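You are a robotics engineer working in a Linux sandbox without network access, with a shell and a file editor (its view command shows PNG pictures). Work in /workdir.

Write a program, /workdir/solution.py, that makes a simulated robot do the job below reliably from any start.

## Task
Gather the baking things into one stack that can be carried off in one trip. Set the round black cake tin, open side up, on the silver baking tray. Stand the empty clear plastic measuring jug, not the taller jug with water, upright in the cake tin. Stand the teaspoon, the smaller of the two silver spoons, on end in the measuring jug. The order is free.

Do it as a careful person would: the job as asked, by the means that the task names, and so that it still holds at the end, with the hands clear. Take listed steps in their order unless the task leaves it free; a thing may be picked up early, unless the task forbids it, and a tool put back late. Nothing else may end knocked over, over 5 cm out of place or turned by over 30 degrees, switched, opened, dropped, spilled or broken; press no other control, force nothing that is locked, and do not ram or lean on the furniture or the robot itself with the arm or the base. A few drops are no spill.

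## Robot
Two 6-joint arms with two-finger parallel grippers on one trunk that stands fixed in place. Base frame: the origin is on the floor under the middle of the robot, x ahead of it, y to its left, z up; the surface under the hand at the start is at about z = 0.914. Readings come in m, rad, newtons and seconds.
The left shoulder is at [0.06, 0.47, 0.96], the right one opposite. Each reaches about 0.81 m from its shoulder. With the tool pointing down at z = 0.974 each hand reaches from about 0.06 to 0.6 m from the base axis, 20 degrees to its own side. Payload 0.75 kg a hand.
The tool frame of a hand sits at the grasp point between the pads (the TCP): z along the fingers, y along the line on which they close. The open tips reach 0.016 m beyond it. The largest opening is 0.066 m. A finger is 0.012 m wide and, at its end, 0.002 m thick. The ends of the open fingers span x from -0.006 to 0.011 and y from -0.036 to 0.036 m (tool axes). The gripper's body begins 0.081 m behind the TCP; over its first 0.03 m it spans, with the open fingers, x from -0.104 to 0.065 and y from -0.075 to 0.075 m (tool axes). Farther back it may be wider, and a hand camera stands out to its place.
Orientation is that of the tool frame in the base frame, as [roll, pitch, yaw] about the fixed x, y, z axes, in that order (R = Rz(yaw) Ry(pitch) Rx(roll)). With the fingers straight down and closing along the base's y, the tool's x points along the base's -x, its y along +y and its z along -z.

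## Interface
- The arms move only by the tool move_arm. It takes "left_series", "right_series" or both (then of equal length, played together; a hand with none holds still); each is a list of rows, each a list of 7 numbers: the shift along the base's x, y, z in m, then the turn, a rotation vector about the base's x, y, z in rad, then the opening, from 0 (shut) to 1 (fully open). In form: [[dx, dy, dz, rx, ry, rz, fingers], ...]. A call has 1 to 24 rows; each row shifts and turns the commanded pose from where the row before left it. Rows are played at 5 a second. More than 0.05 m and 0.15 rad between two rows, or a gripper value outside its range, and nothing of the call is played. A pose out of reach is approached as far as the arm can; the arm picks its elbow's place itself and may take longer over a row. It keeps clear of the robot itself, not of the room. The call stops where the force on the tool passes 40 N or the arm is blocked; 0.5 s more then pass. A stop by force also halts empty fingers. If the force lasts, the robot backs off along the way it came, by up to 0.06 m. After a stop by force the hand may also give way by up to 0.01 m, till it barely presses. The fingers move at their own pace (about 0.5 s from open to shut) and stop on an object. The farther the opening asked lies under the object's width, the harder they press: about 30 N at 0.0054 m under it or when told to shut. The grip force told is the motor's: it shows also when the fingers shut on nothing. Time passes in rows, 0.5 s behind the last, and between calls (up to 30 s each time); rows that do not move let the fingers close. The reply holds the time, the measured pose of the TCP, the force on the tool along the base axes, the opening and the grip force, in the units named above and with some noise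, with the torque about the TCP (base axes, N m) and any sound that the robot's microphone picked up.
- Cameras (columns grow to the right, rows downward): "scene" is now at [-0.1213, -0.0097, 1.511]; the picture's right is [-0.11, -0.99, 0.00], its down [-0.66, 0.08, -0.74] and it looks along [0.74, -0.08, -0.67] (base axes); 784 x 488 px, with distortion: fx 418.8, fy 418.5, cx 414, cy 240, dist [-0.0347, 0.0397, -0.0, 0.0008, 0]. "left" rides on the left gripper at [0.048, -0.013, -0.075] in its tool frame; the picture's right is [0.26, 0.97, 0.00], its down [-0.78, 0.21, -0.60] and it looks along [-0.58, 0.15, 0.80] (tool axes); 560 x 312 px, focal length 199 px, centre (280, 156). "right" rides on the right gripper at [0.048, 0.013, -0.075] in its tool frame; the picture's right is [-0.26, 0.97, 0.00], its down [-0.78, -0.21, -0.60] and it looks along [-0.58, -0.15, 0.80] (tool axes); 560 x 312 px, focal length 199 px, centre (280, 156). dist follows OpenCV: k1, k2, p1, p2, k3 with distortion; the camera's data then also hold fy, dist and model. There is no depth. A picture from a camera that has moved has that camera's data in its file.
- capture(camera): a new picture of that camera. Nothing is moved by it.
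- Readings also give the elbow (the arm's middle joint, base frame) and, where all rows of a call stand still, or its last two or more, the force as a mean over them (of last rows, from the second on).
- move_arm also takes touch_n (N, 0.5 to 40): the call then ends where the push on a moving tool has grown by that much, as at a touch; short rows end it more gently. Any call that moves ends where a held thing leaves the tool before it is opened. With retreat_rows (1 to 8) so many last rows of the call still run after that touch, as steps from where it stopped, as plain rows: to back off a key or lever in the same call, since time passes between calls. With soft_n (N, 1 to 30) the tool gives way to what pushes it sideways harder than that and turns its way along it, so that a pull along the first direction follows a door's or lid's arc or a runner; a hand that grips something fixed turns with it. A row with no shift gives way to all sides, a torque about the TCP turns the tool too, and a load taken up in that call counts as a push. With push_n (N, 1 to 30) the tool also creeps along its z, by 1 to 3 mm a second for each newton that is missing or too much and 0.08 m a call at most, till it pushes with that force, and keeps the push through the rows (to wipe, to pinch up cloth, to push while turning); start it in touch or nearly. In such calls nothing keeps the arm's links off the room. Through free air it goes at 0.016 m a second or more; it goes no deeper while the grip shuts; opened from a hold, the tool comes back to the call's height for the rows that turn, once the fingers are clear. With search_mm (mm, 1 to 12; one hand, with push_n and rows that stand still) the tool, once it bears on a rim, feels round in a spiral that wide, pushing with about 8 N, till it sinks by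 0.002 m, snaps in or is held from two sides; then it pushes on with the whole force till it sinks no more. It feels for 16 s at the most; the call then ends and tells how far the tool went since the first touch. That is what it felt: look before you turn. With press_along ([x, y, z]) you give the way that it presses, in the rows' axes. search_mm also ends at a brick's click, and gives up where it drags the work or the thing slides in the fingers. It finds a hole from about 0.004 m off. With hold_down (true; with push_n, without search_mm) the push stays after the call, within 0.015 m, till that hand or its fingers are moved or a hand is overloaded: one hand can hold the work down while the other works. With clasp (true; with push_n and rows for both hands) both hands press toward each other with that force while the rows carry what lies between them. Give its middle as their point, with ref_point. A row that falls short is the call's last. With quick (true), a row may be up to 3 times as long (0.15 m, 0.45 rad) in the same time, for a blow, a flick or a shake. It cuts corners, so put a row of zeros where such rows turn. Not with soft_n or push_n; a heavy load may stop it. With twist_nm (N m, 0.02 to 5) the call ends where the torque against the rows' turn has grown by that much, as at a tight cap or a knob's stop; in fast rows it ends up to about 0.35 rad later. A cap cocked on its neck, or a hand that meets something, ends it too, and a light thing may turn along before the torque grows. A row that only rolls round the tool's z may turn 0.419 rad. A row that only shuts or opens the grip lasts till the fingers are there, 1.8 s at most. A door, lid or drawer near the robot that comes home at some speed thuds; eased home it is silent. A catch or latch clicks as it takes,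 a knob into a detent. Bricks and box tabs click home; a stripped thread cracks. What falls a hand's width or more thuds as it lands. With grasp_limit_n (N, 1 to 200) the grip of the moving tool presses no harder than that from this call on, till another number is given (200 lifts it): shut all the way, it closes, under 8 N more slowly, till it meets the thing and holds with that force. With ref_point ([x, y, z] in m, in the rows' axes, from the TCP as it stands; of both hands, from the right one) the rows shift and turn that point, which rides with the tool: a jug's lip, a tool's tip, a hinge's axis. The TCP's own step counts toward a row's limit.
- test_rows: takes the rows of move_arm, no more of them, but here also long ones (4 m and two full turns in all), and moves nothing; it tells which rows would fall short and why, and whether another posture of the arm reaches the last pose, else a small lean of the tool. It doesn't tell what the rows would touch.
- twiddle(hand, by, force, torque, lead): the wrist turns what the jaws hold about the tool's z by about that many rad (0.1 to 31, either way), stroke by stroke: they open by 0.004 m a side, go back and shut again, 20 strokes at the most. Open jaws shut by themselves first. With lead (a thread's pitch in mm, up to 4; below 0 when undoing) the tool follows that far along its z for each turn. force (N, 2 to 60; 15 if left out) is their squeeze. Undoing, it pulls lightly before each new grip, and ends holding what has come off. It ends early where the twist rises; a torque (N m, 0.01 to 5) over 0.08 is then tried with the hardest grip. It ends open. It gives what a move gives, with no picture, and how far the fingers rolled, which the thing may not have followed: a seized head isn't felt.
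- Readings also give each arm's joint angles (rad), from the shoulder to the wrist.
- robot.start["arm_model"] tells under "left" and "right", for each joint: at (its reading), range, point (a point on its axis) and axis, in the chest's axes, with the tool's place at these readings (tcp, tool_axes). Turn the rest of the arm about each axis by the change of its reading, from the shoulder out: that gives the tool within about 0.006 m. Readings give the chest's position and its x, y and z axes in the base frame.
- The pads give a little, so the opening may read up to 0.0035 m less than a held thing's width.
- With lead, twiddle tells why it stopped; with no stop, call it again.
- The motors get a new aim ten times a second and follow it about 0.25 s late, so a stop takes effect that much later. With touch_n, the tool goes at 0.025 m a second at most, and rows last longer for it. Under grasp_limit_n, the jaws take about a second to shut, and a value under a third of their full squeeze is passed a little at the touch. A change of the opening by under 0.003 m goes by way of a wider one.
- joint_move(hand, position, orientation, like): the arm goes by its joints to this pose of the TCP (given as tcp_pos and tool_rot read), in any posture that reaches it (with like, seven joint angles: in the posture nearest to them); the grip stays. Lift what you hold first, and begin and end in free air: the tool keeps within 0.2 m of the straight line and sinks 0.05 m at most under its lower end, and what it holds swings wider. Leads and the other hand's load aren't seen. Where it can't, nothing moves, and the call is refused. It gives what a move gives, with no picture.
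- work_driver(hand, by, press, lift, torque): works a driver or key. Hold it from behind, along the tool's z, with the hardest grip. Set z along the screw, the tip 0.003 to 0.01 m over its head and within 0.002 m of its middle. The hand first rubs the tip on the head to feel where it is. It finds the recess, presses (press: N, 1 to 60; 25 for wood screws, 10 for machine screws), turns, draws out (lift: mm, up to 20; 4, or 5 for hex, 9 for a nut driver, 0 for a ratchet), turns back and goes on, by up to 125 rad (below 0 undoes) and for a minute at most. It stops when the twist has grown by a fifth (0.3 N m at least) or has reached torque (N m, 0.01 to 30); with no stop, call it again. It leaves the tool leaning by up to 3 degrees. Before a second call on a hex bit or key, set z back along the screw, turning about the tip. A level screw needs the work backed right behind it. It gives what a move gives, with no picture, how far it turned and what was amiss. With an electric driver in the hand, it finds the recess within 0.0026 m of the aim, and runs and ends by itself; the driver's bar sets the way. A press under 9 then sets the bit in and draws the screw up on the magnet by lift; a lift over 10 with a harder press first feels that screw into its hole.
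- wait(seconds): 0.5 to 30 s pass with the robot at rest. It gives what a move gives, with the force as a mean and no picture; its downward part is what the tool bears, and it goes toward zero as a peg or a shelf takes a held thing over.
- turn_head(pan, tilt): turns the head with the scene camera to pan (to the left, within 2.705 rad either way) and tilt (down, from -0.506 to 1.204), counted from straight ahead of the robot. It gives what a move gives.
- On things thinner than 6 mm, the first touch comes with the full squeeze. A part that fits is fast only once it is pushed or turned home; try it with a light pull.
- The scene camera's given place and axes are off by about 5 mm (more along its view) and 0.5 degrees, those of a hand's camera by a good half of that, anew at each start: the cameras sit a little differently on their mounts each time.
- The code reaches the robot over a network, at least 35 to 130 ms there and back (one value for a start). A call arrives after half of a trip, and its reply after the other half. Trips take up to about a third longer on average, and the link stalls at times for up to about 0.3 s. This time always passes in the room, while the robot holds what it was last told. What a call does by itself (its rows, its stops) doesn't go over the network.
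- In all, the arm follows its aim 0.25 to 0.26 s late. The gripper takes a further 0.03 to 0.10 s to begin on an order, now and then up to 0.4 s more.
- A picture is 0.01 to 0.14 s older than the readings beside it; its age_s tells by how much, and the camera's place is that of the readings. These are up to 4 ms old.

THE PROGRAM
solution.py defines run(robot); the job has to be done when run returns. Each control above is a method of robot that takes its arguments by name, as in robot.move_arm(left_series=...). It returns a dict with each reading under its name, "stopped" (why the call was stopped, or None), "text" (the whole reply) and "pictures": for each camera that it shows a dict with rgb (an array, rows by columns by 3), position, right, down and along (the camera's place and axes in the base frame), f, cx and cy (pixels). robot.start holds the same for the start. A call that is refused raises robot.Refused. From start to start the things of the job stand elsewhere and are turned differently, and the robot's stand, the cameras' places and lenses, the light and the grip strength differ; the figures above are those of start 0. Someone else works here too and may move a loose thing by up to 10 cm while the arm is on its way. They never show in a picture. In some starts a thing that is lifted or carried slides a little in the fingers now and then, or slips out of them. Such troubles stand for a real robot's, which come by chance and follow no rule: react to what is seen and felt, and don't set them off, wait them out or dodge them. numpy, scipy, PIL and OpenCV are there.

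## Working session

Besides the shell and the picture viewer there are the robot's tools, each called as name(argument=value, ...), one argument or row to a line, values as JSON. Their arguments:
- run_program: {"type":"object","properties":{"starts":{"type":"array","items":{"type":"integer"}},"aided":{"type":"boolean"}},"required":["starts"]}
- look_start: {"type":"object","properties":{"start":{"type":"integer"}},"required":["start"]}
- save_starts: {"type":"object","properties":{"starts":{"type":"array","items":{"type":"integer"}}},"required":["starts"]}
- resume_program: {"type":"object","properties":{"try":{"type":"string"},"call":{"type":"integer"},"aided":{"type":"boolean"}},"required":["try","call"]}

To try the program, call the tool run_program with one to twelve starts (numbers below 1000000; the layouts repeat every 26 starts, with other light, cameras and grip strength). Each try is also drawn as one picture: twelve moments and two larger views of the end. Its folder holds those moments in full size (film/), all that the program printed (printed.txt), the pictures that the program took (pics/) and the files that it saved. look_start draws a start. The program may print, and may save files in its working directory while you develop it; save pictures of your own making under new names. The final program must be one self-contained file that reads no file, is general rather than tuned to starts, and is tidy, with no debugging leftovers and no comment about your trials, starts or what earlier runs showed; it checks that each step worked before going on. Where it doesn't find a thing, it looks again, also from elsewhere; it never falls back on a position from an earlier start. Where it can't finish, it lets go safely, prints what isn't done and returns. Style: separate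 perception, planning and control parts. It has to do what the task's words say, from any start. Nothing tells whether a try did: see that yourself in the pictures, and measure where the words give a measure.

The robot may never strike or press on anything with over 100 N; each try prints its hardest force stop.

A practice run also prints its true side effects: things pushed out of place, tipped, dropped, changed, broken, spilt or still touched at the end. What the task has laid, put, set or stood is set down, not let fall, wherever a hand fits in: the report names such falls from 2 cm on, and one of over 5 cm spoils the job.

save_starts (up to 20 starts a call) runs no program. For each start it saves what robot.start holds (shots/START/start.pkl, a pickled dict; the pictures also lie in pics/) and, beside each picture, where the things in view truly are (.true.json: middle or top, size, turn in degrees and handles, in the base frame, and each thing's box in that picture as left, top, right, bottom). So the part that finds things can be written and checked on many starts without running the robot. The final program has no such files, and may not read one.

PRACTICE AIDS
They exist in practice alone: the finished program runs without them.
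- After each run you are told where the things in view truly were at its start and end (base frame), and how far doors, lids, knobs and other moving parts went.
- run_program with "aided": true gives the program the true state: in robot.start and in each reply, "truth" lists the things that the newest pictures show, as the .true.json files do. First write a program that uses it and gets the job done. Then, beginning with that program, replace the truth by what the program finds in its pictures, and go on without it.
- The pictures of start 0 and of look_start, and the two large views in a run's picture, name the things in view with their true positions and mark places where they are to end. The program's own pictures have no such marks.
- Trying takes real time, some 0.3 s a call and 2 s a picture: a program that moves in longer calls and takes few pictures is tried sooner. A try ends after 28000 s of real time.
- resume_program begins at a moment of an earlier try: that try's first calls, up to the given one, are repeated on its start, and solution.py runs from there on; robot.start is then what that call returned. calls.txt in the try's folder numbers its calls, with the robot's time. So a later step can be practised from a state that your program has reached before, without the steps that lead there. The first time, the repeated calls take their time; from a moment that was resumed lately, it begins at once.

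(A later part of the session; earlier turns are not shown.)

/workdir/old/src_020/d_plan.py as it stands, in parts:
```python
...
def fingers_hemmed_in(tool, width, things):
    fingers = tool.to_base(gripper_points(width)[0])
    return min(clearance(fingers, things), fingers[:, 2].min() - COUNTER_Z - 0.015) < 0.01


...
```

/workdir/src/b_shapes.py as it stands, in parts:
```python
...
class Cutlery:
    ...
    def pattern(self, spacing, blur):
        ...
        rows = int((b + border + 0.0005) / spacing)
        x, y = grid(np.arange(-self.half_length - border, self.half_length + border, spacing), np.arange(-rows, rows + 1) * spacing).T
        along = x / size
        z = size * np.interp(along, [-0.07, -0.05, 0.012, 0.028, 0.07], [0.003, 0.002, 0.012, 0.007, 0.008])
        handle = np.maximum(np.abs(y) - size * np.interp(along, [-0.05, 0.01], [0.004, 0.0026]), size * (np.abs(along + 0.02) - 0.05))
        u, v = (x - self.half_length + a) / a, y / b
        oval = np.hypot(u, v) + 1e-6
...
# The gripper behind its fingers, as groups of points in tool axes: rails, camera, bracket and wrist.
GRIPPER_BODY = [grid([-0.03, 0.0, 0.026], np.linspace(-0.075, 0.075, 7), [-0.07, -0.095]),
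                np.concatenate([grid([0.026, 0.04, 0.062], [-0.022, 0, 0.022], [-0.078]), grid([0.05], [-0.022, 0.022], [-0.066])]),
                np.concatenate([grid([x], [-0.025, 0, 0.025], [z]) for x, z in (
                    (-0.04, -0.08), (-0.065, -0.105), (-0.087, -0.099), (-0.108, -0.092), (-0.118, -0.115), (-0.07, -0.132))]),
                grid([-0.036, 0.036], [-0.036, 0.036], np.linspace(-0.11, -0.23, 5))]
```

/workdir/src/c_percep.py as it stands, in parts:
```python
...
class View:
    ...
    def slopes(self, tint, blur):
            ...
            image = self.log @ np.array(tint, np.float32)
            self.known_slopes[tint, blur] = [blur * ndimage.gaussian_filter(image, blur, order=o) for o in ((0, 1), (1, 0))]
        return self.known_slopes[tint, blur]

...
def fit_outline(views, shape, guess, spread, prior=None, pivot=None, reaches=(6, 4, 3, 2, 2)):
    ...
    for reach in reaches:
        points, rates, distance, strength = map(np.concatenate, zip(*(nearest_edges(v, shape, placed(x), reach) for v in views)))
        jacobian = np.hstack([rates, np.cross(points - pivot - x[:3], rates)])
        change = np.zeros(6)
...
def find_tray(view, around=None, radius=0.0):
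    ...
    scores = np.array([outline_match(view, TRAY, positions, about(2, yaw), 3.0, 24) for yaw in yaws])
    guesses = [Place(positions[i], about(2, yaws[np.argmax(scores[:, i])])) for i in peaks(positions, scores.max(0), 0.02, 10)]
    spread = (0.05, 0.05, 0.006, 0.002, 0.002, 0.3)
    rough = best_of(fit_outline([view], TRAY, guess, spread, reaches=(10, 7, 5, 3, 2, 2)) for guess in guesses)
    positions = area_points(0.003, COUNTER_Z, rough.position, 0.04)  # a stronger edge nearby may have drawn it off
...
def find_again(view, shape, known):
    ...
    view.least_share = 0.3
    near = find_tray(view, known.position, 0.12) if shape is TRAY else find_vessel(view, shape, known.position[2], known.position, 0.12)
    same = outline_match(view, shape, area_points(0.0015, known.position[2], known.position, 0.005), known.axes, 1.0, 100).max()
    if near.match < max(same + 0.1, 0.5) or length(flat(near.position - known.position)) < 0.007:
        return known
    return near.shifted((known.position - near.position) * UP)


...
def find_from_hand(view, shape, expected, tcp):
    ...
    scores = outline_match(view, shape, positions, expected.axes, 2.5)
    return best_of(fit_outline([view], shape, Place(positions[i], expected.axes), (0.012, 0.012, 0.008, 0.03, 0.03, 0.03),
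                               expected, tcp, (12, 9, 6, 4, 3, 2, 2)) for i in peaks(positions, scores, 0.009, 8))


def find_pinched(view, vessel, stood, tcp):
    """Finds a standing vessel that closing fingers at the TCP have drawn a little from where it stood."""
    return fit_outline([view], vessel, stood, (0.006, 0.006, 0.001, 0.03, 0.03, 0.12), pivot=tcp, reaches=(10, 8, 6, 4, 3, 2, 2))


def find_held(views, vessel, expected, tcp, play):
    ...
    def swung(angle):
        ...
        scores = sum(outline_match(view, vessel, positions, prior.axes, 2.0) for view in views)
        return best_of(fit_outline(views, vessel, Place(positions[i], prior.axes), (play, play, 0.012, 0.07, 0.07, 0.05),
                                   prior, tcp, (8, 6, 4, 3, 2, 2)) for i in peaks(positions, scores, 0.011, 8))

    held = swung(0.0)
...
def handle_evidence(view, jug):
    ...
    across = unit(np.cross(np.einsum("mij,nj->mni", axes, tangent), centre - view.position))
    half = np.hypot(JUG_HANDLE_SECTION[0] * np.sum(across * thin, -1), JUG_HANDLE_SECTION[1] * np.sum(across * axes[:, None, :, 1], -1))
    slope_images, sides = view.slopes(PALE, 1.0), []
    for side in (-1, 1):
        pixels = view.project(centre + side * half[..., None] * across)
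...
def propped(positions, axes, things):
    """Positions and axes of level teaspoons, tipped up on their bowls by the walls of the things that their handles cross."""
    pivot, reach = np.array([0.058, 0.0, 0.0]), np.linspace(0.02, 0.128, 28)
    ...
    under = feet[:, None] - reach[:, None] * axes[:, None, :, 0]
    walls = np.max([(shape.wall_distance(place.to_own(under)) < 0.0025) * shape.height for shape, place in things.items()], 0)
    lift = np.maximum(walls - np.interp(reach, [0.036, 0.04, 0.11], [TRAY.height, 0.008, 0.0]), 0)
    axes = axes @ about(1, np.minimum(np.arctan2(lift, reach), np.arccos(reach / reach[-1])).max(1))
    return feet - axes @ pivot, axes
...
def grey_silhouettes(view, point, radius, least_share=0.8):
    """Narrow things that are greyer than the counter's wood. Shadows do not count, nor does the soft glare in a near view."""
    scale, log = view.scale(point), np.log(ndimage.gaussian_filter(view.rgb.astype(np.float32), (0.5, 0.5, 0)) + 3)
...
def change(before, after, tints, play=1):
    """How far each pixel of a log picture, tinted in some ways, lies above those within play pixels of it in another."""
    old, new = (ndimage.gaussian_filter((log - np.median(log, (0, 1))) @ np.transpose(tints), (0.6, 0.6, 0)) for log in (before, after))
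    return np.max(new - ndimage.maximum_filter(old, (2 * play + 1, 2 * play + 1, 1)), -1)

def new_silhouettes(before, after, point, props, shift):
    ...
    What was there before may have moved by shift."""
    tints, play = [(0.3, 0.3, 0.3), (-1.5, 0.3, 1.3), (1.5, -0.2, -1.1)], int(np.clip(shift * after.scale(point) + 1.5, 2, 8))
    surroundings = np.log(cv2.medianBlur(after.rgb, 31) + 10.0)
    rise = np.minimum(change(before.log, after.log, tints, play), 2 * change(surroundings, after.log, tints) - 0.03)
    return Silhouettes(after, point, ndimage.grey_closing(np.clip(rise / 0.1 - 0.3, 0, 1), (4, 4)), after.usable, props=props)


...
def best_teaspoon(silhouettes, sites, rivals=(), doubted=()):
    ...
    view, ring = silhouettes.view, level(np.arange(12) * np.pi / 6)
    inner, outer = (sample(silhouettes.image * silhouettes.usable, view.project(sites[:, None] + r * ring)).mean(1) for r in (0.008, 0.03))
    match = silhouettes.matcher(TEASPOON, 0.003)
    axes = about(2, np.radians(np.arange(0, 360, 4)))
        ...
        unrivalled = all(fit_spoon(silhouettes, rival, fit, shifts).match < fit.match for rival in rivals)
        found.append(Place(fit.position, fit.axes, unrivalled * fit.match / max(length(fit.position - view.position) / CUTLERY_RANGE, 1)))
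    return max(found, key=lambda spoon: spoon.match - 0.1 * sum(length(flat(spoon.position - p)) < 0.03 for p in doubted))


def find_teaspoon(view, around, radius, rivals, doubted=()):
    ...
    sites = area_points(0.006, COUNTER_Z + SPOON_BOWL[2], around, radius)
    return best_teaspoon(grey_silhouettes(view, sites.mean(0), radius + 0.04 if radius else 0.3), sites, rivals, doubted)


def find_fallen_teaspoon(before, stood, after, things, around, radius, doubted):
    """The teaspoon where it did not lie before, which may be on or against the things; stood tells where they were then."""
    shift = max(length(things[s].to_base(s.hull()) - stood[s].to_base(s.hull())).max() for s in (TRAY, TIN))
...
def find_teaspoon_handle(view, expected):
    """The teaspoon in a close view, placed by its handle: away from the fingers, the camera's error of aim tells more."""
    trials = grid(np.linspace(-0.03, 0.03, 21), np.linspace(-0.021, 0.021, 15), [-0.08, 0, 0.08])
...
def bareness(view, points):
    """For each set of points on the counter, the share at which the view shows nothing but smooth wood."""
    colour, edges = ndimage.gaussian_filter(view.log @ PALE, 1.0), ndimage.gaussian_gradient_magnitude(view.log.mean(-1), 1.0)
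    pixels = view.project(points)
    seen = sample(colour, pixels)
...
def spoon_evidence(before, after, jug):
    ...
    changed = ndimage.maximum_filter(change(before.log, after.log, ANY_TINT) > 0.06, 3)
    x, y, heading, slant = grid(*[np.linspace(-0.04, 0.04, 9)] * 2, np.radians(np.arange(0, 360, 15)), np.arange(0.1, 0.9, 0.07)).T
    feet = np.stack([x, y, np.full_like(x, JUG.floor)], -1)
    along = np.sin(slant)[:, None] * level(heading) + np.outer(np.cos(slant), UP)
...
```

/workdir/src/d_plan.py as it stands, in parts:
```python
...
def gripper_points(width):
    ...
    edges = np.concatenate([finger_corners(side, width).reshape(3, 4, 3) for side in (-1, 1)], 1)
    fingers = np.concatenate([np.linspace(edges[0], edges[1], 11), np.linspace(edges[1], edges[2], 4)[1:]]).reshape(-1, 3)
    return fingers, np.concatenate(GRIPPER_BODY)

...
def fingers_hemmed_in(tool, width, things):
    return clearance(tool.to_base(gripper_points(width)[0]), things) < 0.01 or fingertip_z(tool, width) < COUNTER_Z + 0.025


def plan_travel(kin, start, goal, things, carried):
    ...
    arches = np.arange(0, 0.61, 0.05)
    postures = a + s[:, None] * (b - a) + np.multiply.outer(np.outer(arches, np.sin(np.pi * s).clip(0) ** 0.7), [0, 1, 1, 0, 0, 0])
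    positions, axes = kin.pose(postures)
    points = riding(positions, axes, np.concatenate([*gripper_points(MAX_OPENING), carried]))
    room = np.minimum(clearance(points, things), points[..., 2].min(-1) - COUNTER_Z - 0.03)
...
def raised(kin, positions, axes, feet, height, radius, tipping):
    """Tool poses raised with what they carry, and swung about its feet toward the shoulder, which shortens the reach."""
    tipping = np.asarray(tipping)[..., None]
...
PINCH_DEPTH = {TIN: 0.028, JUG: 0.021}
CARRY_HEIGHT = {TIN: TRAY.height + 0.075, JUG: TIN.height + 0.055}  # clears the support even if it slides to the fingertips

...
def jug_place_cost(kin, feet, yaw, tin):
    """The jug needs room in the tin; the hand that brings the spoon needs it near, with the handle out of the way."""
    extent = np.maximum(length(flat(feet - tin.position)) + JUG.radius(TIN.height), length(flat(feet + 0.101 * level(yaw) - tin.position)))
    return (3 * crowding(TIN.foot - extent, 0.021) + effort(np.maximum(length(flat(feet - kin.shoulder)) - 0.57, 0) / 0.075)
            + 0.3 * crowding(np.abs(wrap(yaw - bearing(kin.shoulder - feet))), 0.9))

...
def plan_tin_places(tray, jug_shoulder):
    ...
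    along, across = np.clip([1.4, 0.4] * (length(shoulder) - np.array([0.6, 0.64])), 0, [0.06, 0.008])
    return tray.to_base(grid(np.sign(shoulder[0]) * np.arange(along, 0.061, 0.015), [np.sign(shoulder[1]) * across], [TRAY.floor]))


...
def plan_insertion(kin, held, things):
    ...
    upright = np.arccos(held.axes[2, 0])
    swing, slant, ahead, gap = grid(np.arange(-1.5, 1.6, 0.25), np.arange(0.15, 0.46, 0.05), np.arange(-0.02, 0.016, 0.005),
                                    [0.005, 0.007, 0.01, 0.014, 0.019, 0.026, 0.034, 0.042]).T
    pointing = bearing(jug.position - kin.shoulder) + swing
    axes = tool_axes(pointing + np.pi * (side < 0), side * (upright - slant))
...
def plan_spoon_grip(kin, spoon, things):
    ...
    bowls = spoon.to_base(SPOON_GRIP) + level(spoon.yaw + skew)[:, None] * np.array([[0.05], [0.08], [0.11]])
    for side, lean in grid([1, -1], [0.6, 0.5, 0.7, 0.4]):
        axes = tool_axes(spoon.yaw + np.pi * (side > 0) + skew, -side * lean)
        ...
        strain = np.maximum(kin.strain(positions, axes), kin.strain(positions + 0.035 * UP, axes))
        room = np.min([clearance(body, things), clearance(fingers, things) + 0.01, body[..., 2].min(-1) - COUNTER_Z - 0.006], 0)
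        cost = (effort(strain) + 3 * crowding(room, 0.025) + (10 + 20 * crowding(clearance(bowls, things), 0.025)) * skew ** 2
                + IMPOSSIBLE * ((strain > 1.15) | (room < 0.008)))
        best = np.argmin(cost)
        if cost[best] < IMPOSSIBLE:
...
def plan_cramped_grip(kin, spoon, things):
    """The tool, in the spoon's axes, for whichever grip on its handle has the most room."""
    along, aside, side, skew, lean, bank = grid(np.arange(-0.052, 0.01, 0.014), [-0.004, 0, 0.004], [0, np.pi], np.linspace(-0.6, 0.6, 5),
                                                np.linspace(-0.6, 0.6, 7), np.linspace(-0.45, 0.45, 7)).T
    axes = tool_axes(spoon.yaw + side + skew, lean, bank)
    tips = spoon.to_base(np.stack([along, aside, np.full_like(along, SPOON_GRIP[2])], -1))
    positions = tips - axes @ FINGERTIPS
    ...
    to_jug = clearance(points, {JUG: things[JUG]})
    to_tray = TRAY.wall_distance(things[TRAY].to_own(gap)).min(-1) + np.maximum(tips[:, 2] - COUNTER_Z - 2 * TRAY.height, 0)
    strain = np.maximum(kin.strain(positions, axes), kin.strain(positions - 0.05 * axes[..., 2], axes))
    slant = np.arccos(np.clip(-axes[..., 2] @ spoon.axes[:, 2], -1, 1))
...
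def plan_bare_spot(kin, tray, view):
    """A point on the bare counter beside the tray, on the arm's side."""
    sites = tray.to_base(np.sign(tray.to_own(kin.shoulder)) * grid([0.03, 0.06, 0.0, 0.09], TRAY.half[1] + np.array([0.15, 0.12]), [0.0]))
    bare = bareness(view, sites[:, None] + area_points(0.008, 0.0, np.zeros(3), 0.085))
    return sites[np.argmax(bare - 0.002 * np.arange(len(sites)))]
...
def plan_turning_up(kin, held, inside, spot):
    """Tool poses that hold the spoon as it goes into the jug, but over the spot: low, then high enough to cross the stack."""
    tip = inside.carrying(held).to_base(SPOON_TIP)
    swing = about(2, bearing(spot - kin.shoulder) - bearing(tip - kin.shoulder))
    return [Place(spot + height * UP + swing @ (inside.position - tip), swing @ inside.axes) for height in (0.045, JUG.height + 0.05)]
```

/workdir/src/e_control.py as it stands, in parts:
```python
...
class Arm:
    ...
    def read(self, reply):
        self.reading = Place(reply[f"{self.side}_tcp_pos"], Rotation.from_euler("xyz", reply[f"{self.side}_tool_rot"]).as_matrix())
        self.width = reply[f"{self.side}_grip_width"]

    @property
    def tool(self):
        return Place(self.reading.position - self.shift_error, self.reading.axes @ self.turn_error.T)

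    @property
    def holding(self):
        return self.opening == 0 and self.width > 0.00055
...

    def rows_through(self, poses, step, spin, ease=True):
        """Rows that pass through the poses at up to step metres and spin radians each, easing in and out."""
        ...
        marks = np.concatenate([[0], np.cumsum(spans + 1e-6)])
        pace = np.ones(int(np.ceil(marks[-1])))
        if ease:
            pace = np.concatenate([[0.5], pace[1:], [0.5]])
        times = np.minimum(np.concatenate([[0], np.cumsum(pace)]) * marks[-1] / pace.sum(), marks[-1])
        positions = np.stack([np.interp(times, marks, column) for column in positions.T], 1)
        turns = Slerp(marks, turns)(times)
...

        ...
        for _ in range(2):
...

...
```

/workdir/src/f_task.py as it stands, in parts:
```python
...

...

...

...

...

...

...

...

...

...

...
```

```bash
cd /workdir && cat > dev/t30.py <<'E'
"""regression fingerprint"""
from dev.t18 import *
def fp(r):
    if isinstance(r,Place): return fp([r.position,r.axes,r.match])
    if isinstance(r,(list,tuple)): return round(sum((i+1)*fp(x) for i,x in enumerate(r)),6)
    return 0 if r is None else float(np.sum(np.ravel(r)*np.arange(1,np.size(r)+1)))
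SH={'cake tin':TIN,'baking tray':TRAY,'measuring jug':JUG}
L=load('031_start254'); st=pickle.load(open('shots/0/start.pkl','rb')); kin=Kinematics(st,'left'); kr=Kinematics(st,'right')
T=lambda i:{SH[n]:Place(*p) for n,p in L[i]['things'].items()}
v,b,a,z=(View(L[i]['pic']) for i in (0,24,29,48)); t0,th=T(1),T(30); h,tool=hv(L[1]); sp=Place([.342,.314,.914],about(2,-.05)); h2,_=hv(L[22])
grip=plan_spoon_grip(kin,sp,th); held=sp.carrying(grip).relative(sp); fallen=find_fallen_teaspoon(b,th,a,th,sp.position,.3,()); tr=plan_transfer(kr,TIN,plan_tin_places(t0[TRAY],kin.shoulder),t0)
for f in ("find_vessel(v,TIN)","find_tray(v)","find_again(v,TIN,t0[TIN].shifted([.03,0,0]))","find_again(v,TRAY,t0[TRAY].shifted([.03,0,0]))","find_jug(v,t0[TIN])","find_jug(b,th[TIN],th[JUG])","find_from_hand(h,TIN,t0[TIN],tool.position)","find_pinched(v,TIN,t0[TIN],t0[TIN].position+[.1,0,.05])",
          "find_held([v],TIN,t0[TIN],t0[TIN].position+[.1,0,.05],.01)","find_teaspoon(v,None,0,OTHER_CUTLERY,[sp.position])","fallen","find_teaspoon_handle(h2,sp)",
          "find_hanging_teaspoon(a,b,sp,SPOON_GRIP)","spoon_evidence(b,z,th[JUG])","spoon_evidence(b,a,th[JUG])","plan_bare_spot(kin,th[TRAY],v)","grip","plan_insertion(kin,held,th)","plan_cramped_grip(kin,fallen,th)","plan_laying(kin,grip,sp.position,th)",
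          "plan_turning_up(kin,held,plan_insertion(kin,held,th).inside,sp.position)","tr","plan_transfer(kin,JUG,plan_jug_places(th[TIN],kin.shoulder),{**th,JUG:t0[JUG]})","plan_carry(kr,TIN,t0[TIN],t0[TIN].carrying(tr.grip),tr,{TRAY:t0[TRAY]})",
          "plan_look(kin,sp.position,.2,1.,.2,th,np.zeros((0,3)))","plan_travel(kin,plan_rest(kin),sp.carrying(grip),th,np.zeros((0,3)))","plan_search(kin)","list(gripper_points(.03))"):
    print(f[:40],fp(eval(f)))
E
OMP_NUM_THREADS=1 python3 -m dev.t30 > dev/before.txt; python3 - <<'E'
from dev.ed import *
f='b_shapes.py'
sub(f,'''        x, y = grid(np.arange(-self.half_length - border, self.half_length + border, spacing), np.arange(-rows, rows + 1) * spacing).T
''','''        reach = self.half_length + border
        x, y = grid(np.arange(-reach, reach, spacing), np.arange(-rows, rows + 1) * spacing).T
''')
sub(f,'''        handle = np.maximum(np.abs(y) - size * np.interp(along, [-0.05, 0.01], [0.004, 0.0026]), size * (np.abs(along + 0.02) - 0.05))
''','''        half_width = size * np.interp(along, [-0.05, 0.01], [0.004, 0.0026])
        handle = np.maximum(np.abs(y) - half_width, size * (np.abs(along + 0.02) - 0.05))
''')
between(f,'GRIPPER_BODY = [',None,'''GRIPPER_BODY = [
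    grid([-0.03, 0.0, 0.026], np.linspace(-0.075, 0.075, 7), [-0.07, -0.095]),
    np.concatenate([grid([0.026, 0.04, 0.062], [-0.022, 0, 0.022], [-0.078]), grid([0.05], [-0.022, 0.022], [-0.066])]),
    np.concatenate([grid([x], [-0.025, 0, 0.025], [z]) for x, z in (
        (-0.04, -0.08), (-0.065, -0.105), (-0.087, -0.099), (-0.108, -0.092), (-0.118, -0.115), (-0.07, -0.132))]),
    grid([-0.036, 0.036], [-0.036, 0.036], np.linspace(-0.11, -0.23, 5))]
''')
f='c_percep.py'
sub(f,'''            self.known_slopes[tint, blur] = [blur * ndimage.gaussian_filter(image, blur, order=o) for o in ((0, 1), (1, 0))]
''','''            self.known_slopes[tint, blur] = [blur * ndimage.gaussian_filter(image, blur, order=order)
                                             for order in ((0, 1), (1, 0))]
''')
sub(f,'''        points, rates, distance, strength = map(np.concatenate, zip(*(nearest_edges(v, shape, placed(x), reach) for v in views)))
''','''        edges = [nearest_edges(view, shape, placed(x), reach) for view in views]
        points, rates, distance, strength = map(np.concatenate, zip(*edges))
''')
sub(f,'''    guesses = [Place(positions[i], about(2, yaws[np.argmax(scores[:, i])])) for i in peaks(positions, scores.max(0), 0.02, 10)]
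''','''    guesses = [Place(positions[i], about(2, yaws[np.argmax(scores[:, i])]))
               for i in peaks(positions, scores.max(0), 0.02, 10)]
''')
sub(f,'''    near = find_tray(view, known.position, 0.12) if shape is TRAY else find_vessel(view, shape, known.position[2], known.position, 0.12)
    same = outline_match(view, shape, area_points(0.0015, known.position[2], known.position, 0.005), known.axes, 1.0, 100).max()
    if near.match < max(same + 0.1, 0.5) or length(flat(near.position - known.position)) < 0.007:
        return known
    return near.shifted((known.position - near.position) * UP)
''','''    foot = known.position
    near = find_tray(view, foot, 0.12) if shape is TRAY else find_vessel(view, shape, foot[2], foot, 0.12)
    same = outline_match(view, shape, area_points(0.0015, foot[2], foot, 0.005), known.axes, 1.0, 100).max()
    if near.match < max(same + 0.1, 0.5) or length(flat(near.position - foot)) < 0.007:
        return known
    return near.shifted((foot - near.position) * UP)
''')
sub(f,'''    return best_of(fit_outline([view], shape, Place(positions[i], expected.axes), (0.012, 0.012, 0.008, 0.03, 0.03, 0.03),
                               expected, tcp, (12, 9, 6, 4, 3, 2, 2)) for i in peaks(positions, scores, 0.009, 8))
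''','''    guesses = [Place(positions[i], expected.axes) for i in peaks(positions, scores, 0.009, 8)]
    spread, reaches = (0.012, 0.012, 0.008, 0.03, 0.03, 0.03), (12, 9, 6, 4, 3, 2, 2)
    return best_of(fit_outline([view], shape, guess, spread, expected, tcp, reaches) for guess in guesses)
''')
sub(f,'''    return fit_outline([view], vessel, stood, (0.006, 0.006, 0.001, 0.03, 0.03, 0.12), pivot=tcp, reaches=(10, 8, 6, 4, 3, 2, 2))
''','''    spread = (0.006, 0.006, 0.001, 0.03, 0.03, 0.12)
    return fit_outline([view], vessel, stood, spread, pivot=tcp, reaches=(10, 8, 6, 4, 3, 2, 2))
''')
sub(f,'''        return best_of(fit_outline(views, vessel, Place(positions[i], prior.axes), (play, play, 0.012, 0.07, 0.07, 0.05),
                                   prior, tcp, (8, 6, 4, 3, 2, 2)) for i in peaks(positions, scores, 0.011, 8))
''','''        guesses = [Place(positions[i], prior.axes) for i in peaks(positions, scores, 0.011, 8)]
        spread, reaches = (play, play, 0.012, 0.07, 0.07, 0.05), (8, 6, 4, 3, 2, 2)
        return best_of(fit_outline(views, vessel, guess, spread, prior, tcp, reaches) for guess in guesses)
''')
sub(f,'''    half = np.hypot(JUG_HANDLE_SECTION[0] * np.sum(across * thin, -1), JUG_HANDLE_SECTION[1] * np.sum(across * axes[:, None, :, 1], -1))
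''','''    half = np.hypot(JUG_HANDLE_SECTION[0] * np.sum(across * thin, -1),
                    JUG_HANDLE_SECTION[1] * np.sum(across * axes[:, None, :, 1], -1))
''')
sub(f,'''"""Positions and axes of level teaspoons, tipped up on their bowls by the walls of the things that their handles cross."""''','''"""Positions and axes of level teaspoons, tipped up on their bowls by the walls that their handles cross."""''')
sub(f,'''    walls = np.max([(shape.wall_distance(place.to_own(under)) < 0.0025) * shape.height for shape, place in things.items()], 0)
''','''    walls = np.max([(shape.wall_distance(place.to_own(under)) < 0.0025) * shape.height
                    for shape, place in things.items()], 0)
''')
sub(f,'''"""Narrow things that are greyer than the counter's wood. Shadows do not count, nor does the soft glare in a near view."""''','''"""Narrow things that are greyer than the counter's wood, without shadows or the soft glare in a near view."""''')
sub(f,'''    """How far each pixel of a log picture, tinted in some ways, lies above those within play pixels of it in another."""
    old, new = (ndimage.gaussian_filter((log - np.median(log, (0, 1))) @ np.transpose(tints), (0.6, 0.6, 0)) for log in (before, after))
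''','''    """How far each pixel of a log picture, in any of the tints, lies above those within play pixels in another."""
    old, new = (ndimage.gaussian_filter((log - np.median(log, (0, 1))) @ np.transpose(tints), (0.6, 0.6, 0))
                for log in (before, after))
''')
sub(f,'''    tints, play = [(0.3, 0.3, 0.3), (-1.5, 0.3, 1.3), (1.5, -0.2, -1.1)], int(np.clip(shift * after.scale(point) + 1.5, 2, 8))
''','''    tints = [(0.3, 0.3, 0.3), (-1.5, 0.3, 1.3), (1.5, -0.2, -1.1)]
    play = int(np.clip(shift * after.scale(point) + 1.5, 2, 8))
''')
sub(f,'''    return Silhouettes(after, point, ndimage.grey_closing(np.clip(rise / 0.1 - 0.3, 0, 1), (4, 4)), after.usable, props=props)
''','''    image = ndimage.grey_closing(np.clip(rise / 0.1 - 0.3, 0, 1), (4, 4))
    return Silhouettes(after, point, image, after.usable, props=props)
''')
sub(f,'''    inner, outer = (sample(silhouettes.image * silhouettes.usable, view.project(sites[:, None] + r * ring)).mean(1) for r in (0.008, 0.03))
''','''    inner, outer = (sample(silhouettes.image * silhouettes.usable, view.project(sites[:, None] + radius * ring)).mean(1)
                    for radius in (0.008, 0.03))
''')
sub(f,'''        found.append(Place(fit.position, fit.axes, unrivalled * fit.match / max(length(fit.position - view.position) / CUTLERY_RANGE, 1)))
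    return max(found, key=lambda spoon: spoon.match - 0.1 * sum(length(flat(spoon.position - p)) < 0.03 for p in doubted))
''','''        remoteness = max(length(fit.position - view.position) / CUTLERY_RANGE, 1)
        found.append(Place(fit.position, fit.axes, unrivalled * fit.match / remoteness))
    return max(found, key=lambda fit: fit.match - 0.1 * sum(length(flat(fit.position - p)) < 0.03 for p in doubted))
''')
sub(f,'''    return best_teaspoon(grey_silhouettes(view, sites.mean(0), radius + 0.04 if radius else 0.3), sites, rivals, doubted)
''','''    silhouettes = grey_silhouettes(view, sites.mean(0), radius + 0.04 if radius else 0.3)
    return best_teaspoon(silhouettes, sites, rivals, doubted)
''')
sub(f,'''"""The teaspoon where it did not lie before, which may be on or against the things; stood tells where they were then."""''','''"""The teaspoon where it did not lie before, maybe on or against the things; stood tells where they were then."""''')
sub(f,'''    """The teaspoon in a close view, placed by its handle: away from the fingers, the camera's error of aim tells more."""''','''    """The teaspoon in a close view, placed by its handle: the camera's error of aim tells least at the fingers."""''')
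sub(f,'''    colour, edges = ndimage.gaussian_filter(view.log @ PALE, 1.0), ndimage.gaussian_gradient_magnitude(view.log.mean(-1), 1.0)
''','''    colour = ndimage.gaussian_filter(view.log @ PALE, 1.0)
    edges = ndimage.gaussian_gradient_magnitude(view.log.mean(-1), 1.0)
''')
sub(f,'''    x, y, heading, slant = grid(*[np.linspace(-0.04, 0.04, 9)] * 2, np.radians(np.arange(0, 360, 15)), np.arange(0.1, 0.9, 0.07)).T
''','''    steps = np.linspace(-0.04, 0.04, 9)
    x, y, heading, slant = grid(steps, steps, np.radians(np.arange(0, 360, 15)), np.arange(0.1, 0.9, 0.07)).T
''')
f='d_plan.py'
sub(f,'''    fingers = np.concatenate([np.linspace(edges[0], edges[1], 11), np.linspace(edges[1], edges[2], 4)[1:]]).reshape(-1, 3)
    return fingers, np''','''    fingers = np.concatenate([np.linspace(edges[0], edges[1], 11), np.linspace(edges[1], edges[2], 4)[1:]])
    return fingers.reshape(-1, 3), np''')
sub(f,'''    return clearance(tool.to_base(gripper_points(width)[0]), things) < 0.01 or fingertip_z(tool, width) < COUNTER_Z + 0.025
''','''    fingers = tool.to_base(gripper_points(width)[0])
    return clearance(fingers, things) < 0.01 or fingertip_z(tool, width) < COUNTER_Z + 0.025
''')
sub(f,'''    postures = a + s[:, None] * (b - a) + np.multiply.outer(np.outer(arches, np.sin(np.pi * s).clip(0) ** 0.7), [0, 1, 1, 0, 0, 0])
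    positions, axes = kin.pose(postures)
''','''    lifts = np.outer(arches, np.sin(np.pi * s).clip(0) ** 0.7)
    positions, axes = kin.pose(a + s[:, None] * (b - a) + np.multiply.outer(lifts, [0, 1, 1, 0, 0, 0]))
''')
sub(f,'''"""Tool poses raised with what they carry, and swung about its feet toward the shoulder, which shortens the reach."""''','''"""Tool poses raised with what they carry, and swung about its feet toward the shoulder to shorten the reach."""''')
sub(f,'''CARRY_HEIGHT = {TIN: TRAY.height + 0.075, JUG: TIN.height + 0.055}  # clears the support even if it slides to the fingertips''','''CARRY_HEIGHT = {TIN: TRAY.height + 0.075, JUG: TIN.height + 0.055}  # with room for a slide in the fingers''')
sub(f,'''    extent = np.maximum(length(flat(feet - tin.position)) + JUG.radius(TIN.height), length(flat(feet + 0.101 * level(yaw) - tin.position)))
    return (3 * crowding(TIN.foot - extent, 0.021) + effort(np.maximum(length(flat(feet - kin.shoulder)) - 0.57, 0) / 0.075)
''','''    offset = flat(feet - tin.position)
    extent = np.maximum(length(offset) + JUG.radius(TIN.height), length(offset + 0.101 * level(yaw)))
    stretch = np.maximum(length(flat(feet - kin.shoulder)) - 0.57, 0) / 0.075
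    return (3 * crowding(TIN.foot - extent, 0.021) + effort(stretch)
''')
sub(f,'''    return tray.to_base(grid(np.sign(shoulder[0]) * np.arange(along, 0.061, 0.015), [np.sign(shoulder[1]) * across], [TRAY.floor]))
''','''    return tray.to_base(np.sign(shoulder) * grid(np.arange(along, 0.061, 0.015), [across], [0.0]) + TRAY.floor * UP)
''')
sub(f,'''    swing, slant, ahead, gap = grid(np.arange(-1.5, 1.6, 0.25), np.arange(0.15, 0.46, 0.05), np.arange(-0.02, 0.016, 0.005),
                                    [0.005, 0.007, 0.01, 0.014, 0.019, 0.026, 0.034, 0.042]).T
''','''    gaps = [0.005, 0.007, 0.01, 0.014, 0.019, 0.026, 0.034, 0.042]
    swing, slant, ahead, gap = grid(np.arange(-1.5, 1.6, 0.25), np.arange(0.15, 0.46, 0.05),
                                    np.arange(-0.02, 0.016, 0.005), gaps).T
''')
sub(f,'''        room = np.min([clearance(body, things), clearance(fingers, things) + 0.01, body[..., 2].min(-1) - COUNTER_Z - 0.006], 0)
        cost = (effort(strain) + 3 * crowding(room, 0.025) + (10 + 20 * crowding(clearance(bowls, things), 0.025)) * skew ** 2
                + IMPOSSIBLE * ((strain > 1.15) | (room < 0.008)))
''','''        room = np.min([clearance(body, things), clearance(fingers, things) + 0.01,
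                       body[..., 2].min(-1) - COUNTER_Z - 0.006], 0)
        cost = effort(strain) + 3 * crowding(room, 0.025) + skew_cost + IMPOSSIBLE * ((strain > 1.15) | (room < 0.008))
''')
sub(f,'''    for side, lean in grid([1, -1], [0.6''','''    skew_cost = (10 + 20 * crowding(clearance(bowls, things), 0.025)) * skew ** 2  # skew fingers swing the bowl round
    for side, lean in grid([1, -1], [0.6''')
sub(f,'''    along, aside, side, skew, lean, bank = grid(np.arange(-0.052, 0.01, 0.014), [-0.004, 0, 0.004], [0, np.pi], np.linspace(-0.6, 0.6, 5),
                                                np.linspace(-0.6, 0.6, 7), np.linspace(-0.45, 0.45, 7)).T
''','''    along, aside, side, skew, lean, bank = grid(
        np.arange(-0.052, 0.01, 0.014), [-0.004, 0, 0.004], [0, np.pi],
        np.linspace(-0.6, 0.6, 5), np.linspace(-0.6, 0.6, 7), np.linspace(-0.45, 0.45, 7)).T
''')
sub(f,'''    to_tray = TRAY.wall_distance(things[TRAY].to_own(gap)).min(-1) + np.maximum(tips[:, 2] - COUNTER_Z - 2 * TRAY.height, 0)
''','''    above_tray = np.maximum(tips[:, 2] - COUNTER_Z - 2 * TRAY.height, 0)
    to_tray = TRAY.wall_distance(things[TRAY].to_own(gap)).min(-1) + above_tray
''')
sub(f,'''    sites = tray.to_base(np.sign(tray.to_own(kin.shoulder)) * grid([0.03, 0.06, 0.0, 0.09], TRAY.half[1] + np.array([0.15, 0.12]), [0.0]))
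''','''    offsets = grid([0.03, 0.06, 0.0, 0.09], TRAY.half[1] + np.array([0.15, 0.12]), [0.0])
    sites = tray.to_base(np.sign(tray.to_own(kin.shoulder)) * offsets)
''')
sub(f,'''"""Tool poses that hold the spoon as it goes into the jug, but over the spot: low, then high enough to cross the stack."""''','''"""Tool poses that hold the spoon over the spot as it goes into the jug: low, and high enough to cross its rim."""''')
sub(f,'''    return [Place(spot + height * UP + swing @ (inside.position - tip), swing @ inside.axes) for height in (0.045, JUG.height + 0.05)]
''','''    on_spot = Place(spot + swing @ (inside.position - tip), swing @ inside.axes)
    return on_spot.shifted(0.045 * UP), on_spot.shifted((JUG.height + 0.05) * UP)
''')
f='e_control.py'
sub(f,'''        self.reading = Place(reply[f"{self.side}_tcp_pos"], Rotation.from_euler("xyz", reply[f"{self.side}_tool_rot"]).as_matrix())
''','''        axes = Rotation.from_euler("xyz", reply[f"{self.side}_tool_rot"]).as_matrix()
        self.reading = Place(reply[f"{self.side}_tcp_pos"], axes)
''')
sub(f,'''    def rows_through(self, poses, step, spin, ease=True):''','''    def rows_through(self, poses, step, spin):''')
sub(f,'''        pace = np.ones(int(np.ceil(marks[-1])))
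        if ease:
            pace = np.concatenate([[0.5], pace[1:], [0.5]])
''','''        pace = np.concatenate([[0.5], np.ones(int(np.ceil(marks[-1])) - 1), [0.5]])
''')
sub(f,'''        positions[1:] = self.kin.within_reach(positions[1:] + self.shift_error, turns[1:].as_matrix() @ self.turn_error) - self.shift_error
''','''        readings = self.kin.within_reach(positions[1:] + self.shift_error, turns[1:].as_matrix() @ self.turn_error)
        positions[1:] = readings - self.shift_error
''')
sub(f,'''# at a stretch, the joints' friction alone reads as a large force''','''# at a stretch, mere joint friction reads as a large force''')
sub(f,'''    def move(self, *poses, step=0.03, spin=0.12):
''','''    def move(self, *poses, step=0.03, spin=0.12):
        """Moves through the poses; a stop or a lost load is a setback."""
''')
sub(f,'''    def travel(self, goal, things):
''','''    def travel(self, goal, things):
        """Goes to a pose by a way that clears the things."""
''')
sub(f,'''            for self.opening, rows in ((0.016, 6), (0.0125, 2), (0.009, 2), (0, 4)):
''','''            for opening, rows in ((0.016, 6), (0.0125, 2), (0.009, 2), (0, 4)):
                self.opening = opening
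''')
E
grep -n "ease" src/*.py; OMP_NUM_THREADS=1 python3 -m dev.t30 > dev/after.txt; diff dev/before.txt dev/after.txt && wc -l dev/after.txt; awk 'length>120 {print FILENAME":"FNR":"length}' src/*.py | tr '\n' ' '
```

```text
28 dev/after.txt
src/e_control.py:102:129 src/f_task.py:68:123 src/f_task.py:92:131 src/f_task.py:94:128 src/f_task.py:98:132 src/f_task.py:159:135 src/f_task.py:182:123 src/f_task.py:282:122 src/f_task.py:312:126 src/f_task.py:355:125 
```

```bash
cd /workdir && python3 - <<'E'
from dev.ed import *
f='e_control.py'
sub(f,'''            if length(pose.position - self.tool.position) < tolerance and length(rotvec_of(pose.axes @ self.tool.axes.T)) < 0.06:
''','''            left = self.tool.relative(pose)
            if length(left.position) < tolerance and length(rotvec_of(left.axes)) < 0.06:
'''.replace('left','error'))
f='f_task.py'
between(f,'class Job:','    def other(','''class Job:
    """Works in rounds, each of which looks at the scene afresh and does the first step that is not done."""

    def __init__(self, robot):
        self.robot = robot
        self.arms = [Arm(robot, "left"), Arm(robot, "right")]
        self.steps_done = 0
        self.head_pose = None
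        self.scene_error = np.zeros(3)  # of the scene camera's given place
        self.overview = None  # this round's first scene view
        self.things = {}  # the places of the tray, the tin and the jug
        self.before_spoon = None  # the overview and the things when the spoon was last fetched
        self.spoon_area = (None, 0.0)  # centre and radius of where the spoon can be; anywhere at first
        self.no_spoon_at = []
        self.spoon_tries = 0
        self.proof_needed = np.inf  # how clearly the spoon has to show in the jug in the next round

''')
sub(f,'''"""Views of the counter, as many as are asked for: the overview, then with the head turned, then from the hands."""''','''"""Views of the counter, as many as are asked for: the overview, with the head turned, from the hands."""''')
between(f,'    def survey(self):','    def check_unmoved(','''    def tray_in(self, view, tin):
        """The tray in a view. Since it lies on the counter, it also tells the error of the scene camera's height."""
        tray = find_tray(past(view, TIN, tin))
        error = (tray.position[2] - COUNTER_Z) * UP
        if view is self.overview and tray.match > GOOD_MATCH[TRAY]:
            self.scene_error += error
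            view.position -= error
        return tray.shifted(-error)

    def survey(self):
        """Finds the tin, the tray and the jug, looking from elsewhere for what does not show."""
        left_in_tin = self.things[JUG] if self.things and stands_in_tin(self.things[JUG], self.things[TIN]) else None
        self.overview, found = self.scene(HEAD_POSES[0]), {}
        for view in self.viewpoints():
            tin = found.get(TIN) or find_vessel(view, TIN)
            tray = found.get(TRAY) or self.tray_in(view, tin)
            tin_z = COUNTER_Z + TRAY.floor * stands_on_tray(tin, tray)
            tin = found.get(TIN) or find_vessel(view, TIN, tin_z, tin.position, 0.015)
            seen = {TRAY: tray, TIN: tin, JUG: found.get(JUG) or find_jug(view, tin, left_in_tin)}
            found = {shape: place for shape, place in seen.items() if place.match > GOOD_MATCH[shape]}
            if len(found) == len(seen):
                self.things = found
                return
        missing = [f"the {shape.name}" for shape in (TRAY, TIN, JUG) if shape not in found]
        raise Setback(" and ".join(missing) + " could not be found")

''')
sub(f,'''    def scene(self, head_pose=None):
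''','''    def scene(self, head_pose=None):
        """A new view from the head, with the arms masked out."""
''')
sub(f,'''    def aim(self, arm, target, distance, heading, lean):
''','''    def aim(self, arm, target, distance, heading, lean):
        """Points the hand's camera at the target."""
''')
sub(f,'''    def pinch(self, arm, vessel, grip):
''','''    def pinch(self, arm, vessel, grip):
        """Grips the vessel's wall."""
''')
sub(f,'''            views = [self.scene()]
            self.things[support] = find_again(past(views[0], vessel, arm.tool.carrying(arm.load.place)), support, self.things[support])
''','''            views = [self.scene()]
            self.things[support] = find_again(past(views[0], vessel, arm.load_place), support, self.things[support])
''')
sub(f,'arm.load.shape, arm.tool.position, arm.tool.carrying(arm.load.place)','arm.load.shape, arm.tool.position, arm.load_place')
sub(f,'self.scene(), arm.tool.carrying(arm.load.place), SPOON_GRIP','self.scene(), arm.load_place, SPOON_GRIP')
sub('e_control.py','''    @property
    def carried(self):''','''    @property
    def load_place(self):
        return self.tool.carrying(self.load.place)

    @property
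    def carried(self):''')
sub(f,'''        arm, plan = self.choose_arm(self.things[vessel], lambda kin: plan_transfer(kin, vessel, middles(kin), self.things))
''','''        arm, plan = self.choose_arm(self.things[vessel],
                                    lambda kin: plan_transfer(kin, vessel, middles(kin), self.things))
''')
sub(f,'''        hanging = find_hanging_teaspoon(self.before_spoon[0], self.scene(), arm.load_place, SPOON_GRIP)''','''        hanging = find_hanging_teaspoon(self.before_spoon[0], self.scene(), arm.load_place, SPOON_GRIP)''')
sub(f,'''        self.aim(arm, self.things[TIN].position + 0.04 * UP, 0.34, bearing(self.things[JUG].position - arm.kin.shoulder), 0.5)
''','''        heading = bearing(self.things[JUG].position - arm.kin.shoulder)
        self.aim(arm, self.things[TIN].position + 0.04 * UP, 0.34, heading, 0.5)
''')
sub(f,'''    def stand_spoon(self):
''','''    def stand_spoon(self):
        """Stands the spoon in the jug. One that lies awkwardly, or keeps getting away, is first laid elsewhere."""
''')
sub(f,'''    def insert_spoon(self, arm):
''','''    def insert_spoon(self, arm):
        """Turns the spoon on end low over the bare counter, then lowers it into the jug and lets it lean there."""
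''')
sub(f,'''    def take_spoon(self, arm, spoon, grip):
''','''    def take_spoon(self, arm, spoon, grip):
        """Picks the spoon up by its handle, guided by the hand's camera."""
''')
sub(f,'''    def seek_spoon(self):
''','''    def seek_spoon(self):
        """Finds the spoon on the counter or where it has fallen, looking from elsewhere if it does not show."""
''')
sub(f,'''    def spoon_is_in_jug(self):
''','''    def spoon_is_in_jug(self):
        """Whether the spoon that was brought to the jug shows in it, and nowhere on the counter."""
''')
sub(f,'''    def put_back(self, arm):
''','''    def put_back(self, arm):
        """Lowers the load onto its source until it rests there."""
''')
sub(f,'''            jug_shoulder = min((arm.kin.shoulder for arm in self.arms), key=lambda shoulder: length(shoulder - jug.position))
            self.transfer(TIN, TRAY, lambda kin: plan_tin_places(tray, jug_shoulder))
''','''            self.transfer(TIN, TRAY, lambda kin: plan_tin_places(tray, self.nearest_first(jug)[0].kin.shoulder))
''')
sub(f,'''    def choose_arm(''','''    def nearest_first(self, place):
        return sorted(self.arms, key=lambda arm: length(place.position - arm.kin.shoulder))

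    def choose_arm(''')
sub(f,'''        for arm in sorted(self.arms, key=lambda arm: length(place.position - arm.kin.shoulder)):''','''        for arm in self.nearest_first(place):''')
between(f,'    def give_up(self):','    def work(self):','''    def unload(self):
        """Sets what is still held down right where it is."""
        for arm in self.arms:
            if arm.load:
                arm.sink(10, COUNTER_Z)
                arm.let_go(SPOON_OPENING, 0.08 * UP)
        self.rest()

    def give_up(self):
        for clear_hands in (self.rest, self.unload):
            try:
                clear_hands()
                return
            except (Setback, self.robot.Refused) as trouble:
                print(f"Could not clear the hands: {trouble}.")

''')
s=open('src/f_task.py').read()
s=s.replace('self.before_spoon[0]','self.before_spoon.view').replace('self.before_spoon = (past(','self.before_spoon = Snapshot(past(')
s=s.replace('''Load = namedtuple("Load", "shape place source")
''','''Load = namedtuple("Load", "shape place source")
Snapshot = namedtuple("Snapshot", "view things")
''').replace('# the overview and the things when the spoon was last fetched','# a snapshot from when the spoon was last fetched')
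open('src/f_task.py','w').write(s)
E
awk 'length>120 {print FILENAME":"FNR":"length}' src/*.py; ./build.sh; wc -l solution.py
```

```text
undefined set() unused {'sys'}
1780 solution.py
```

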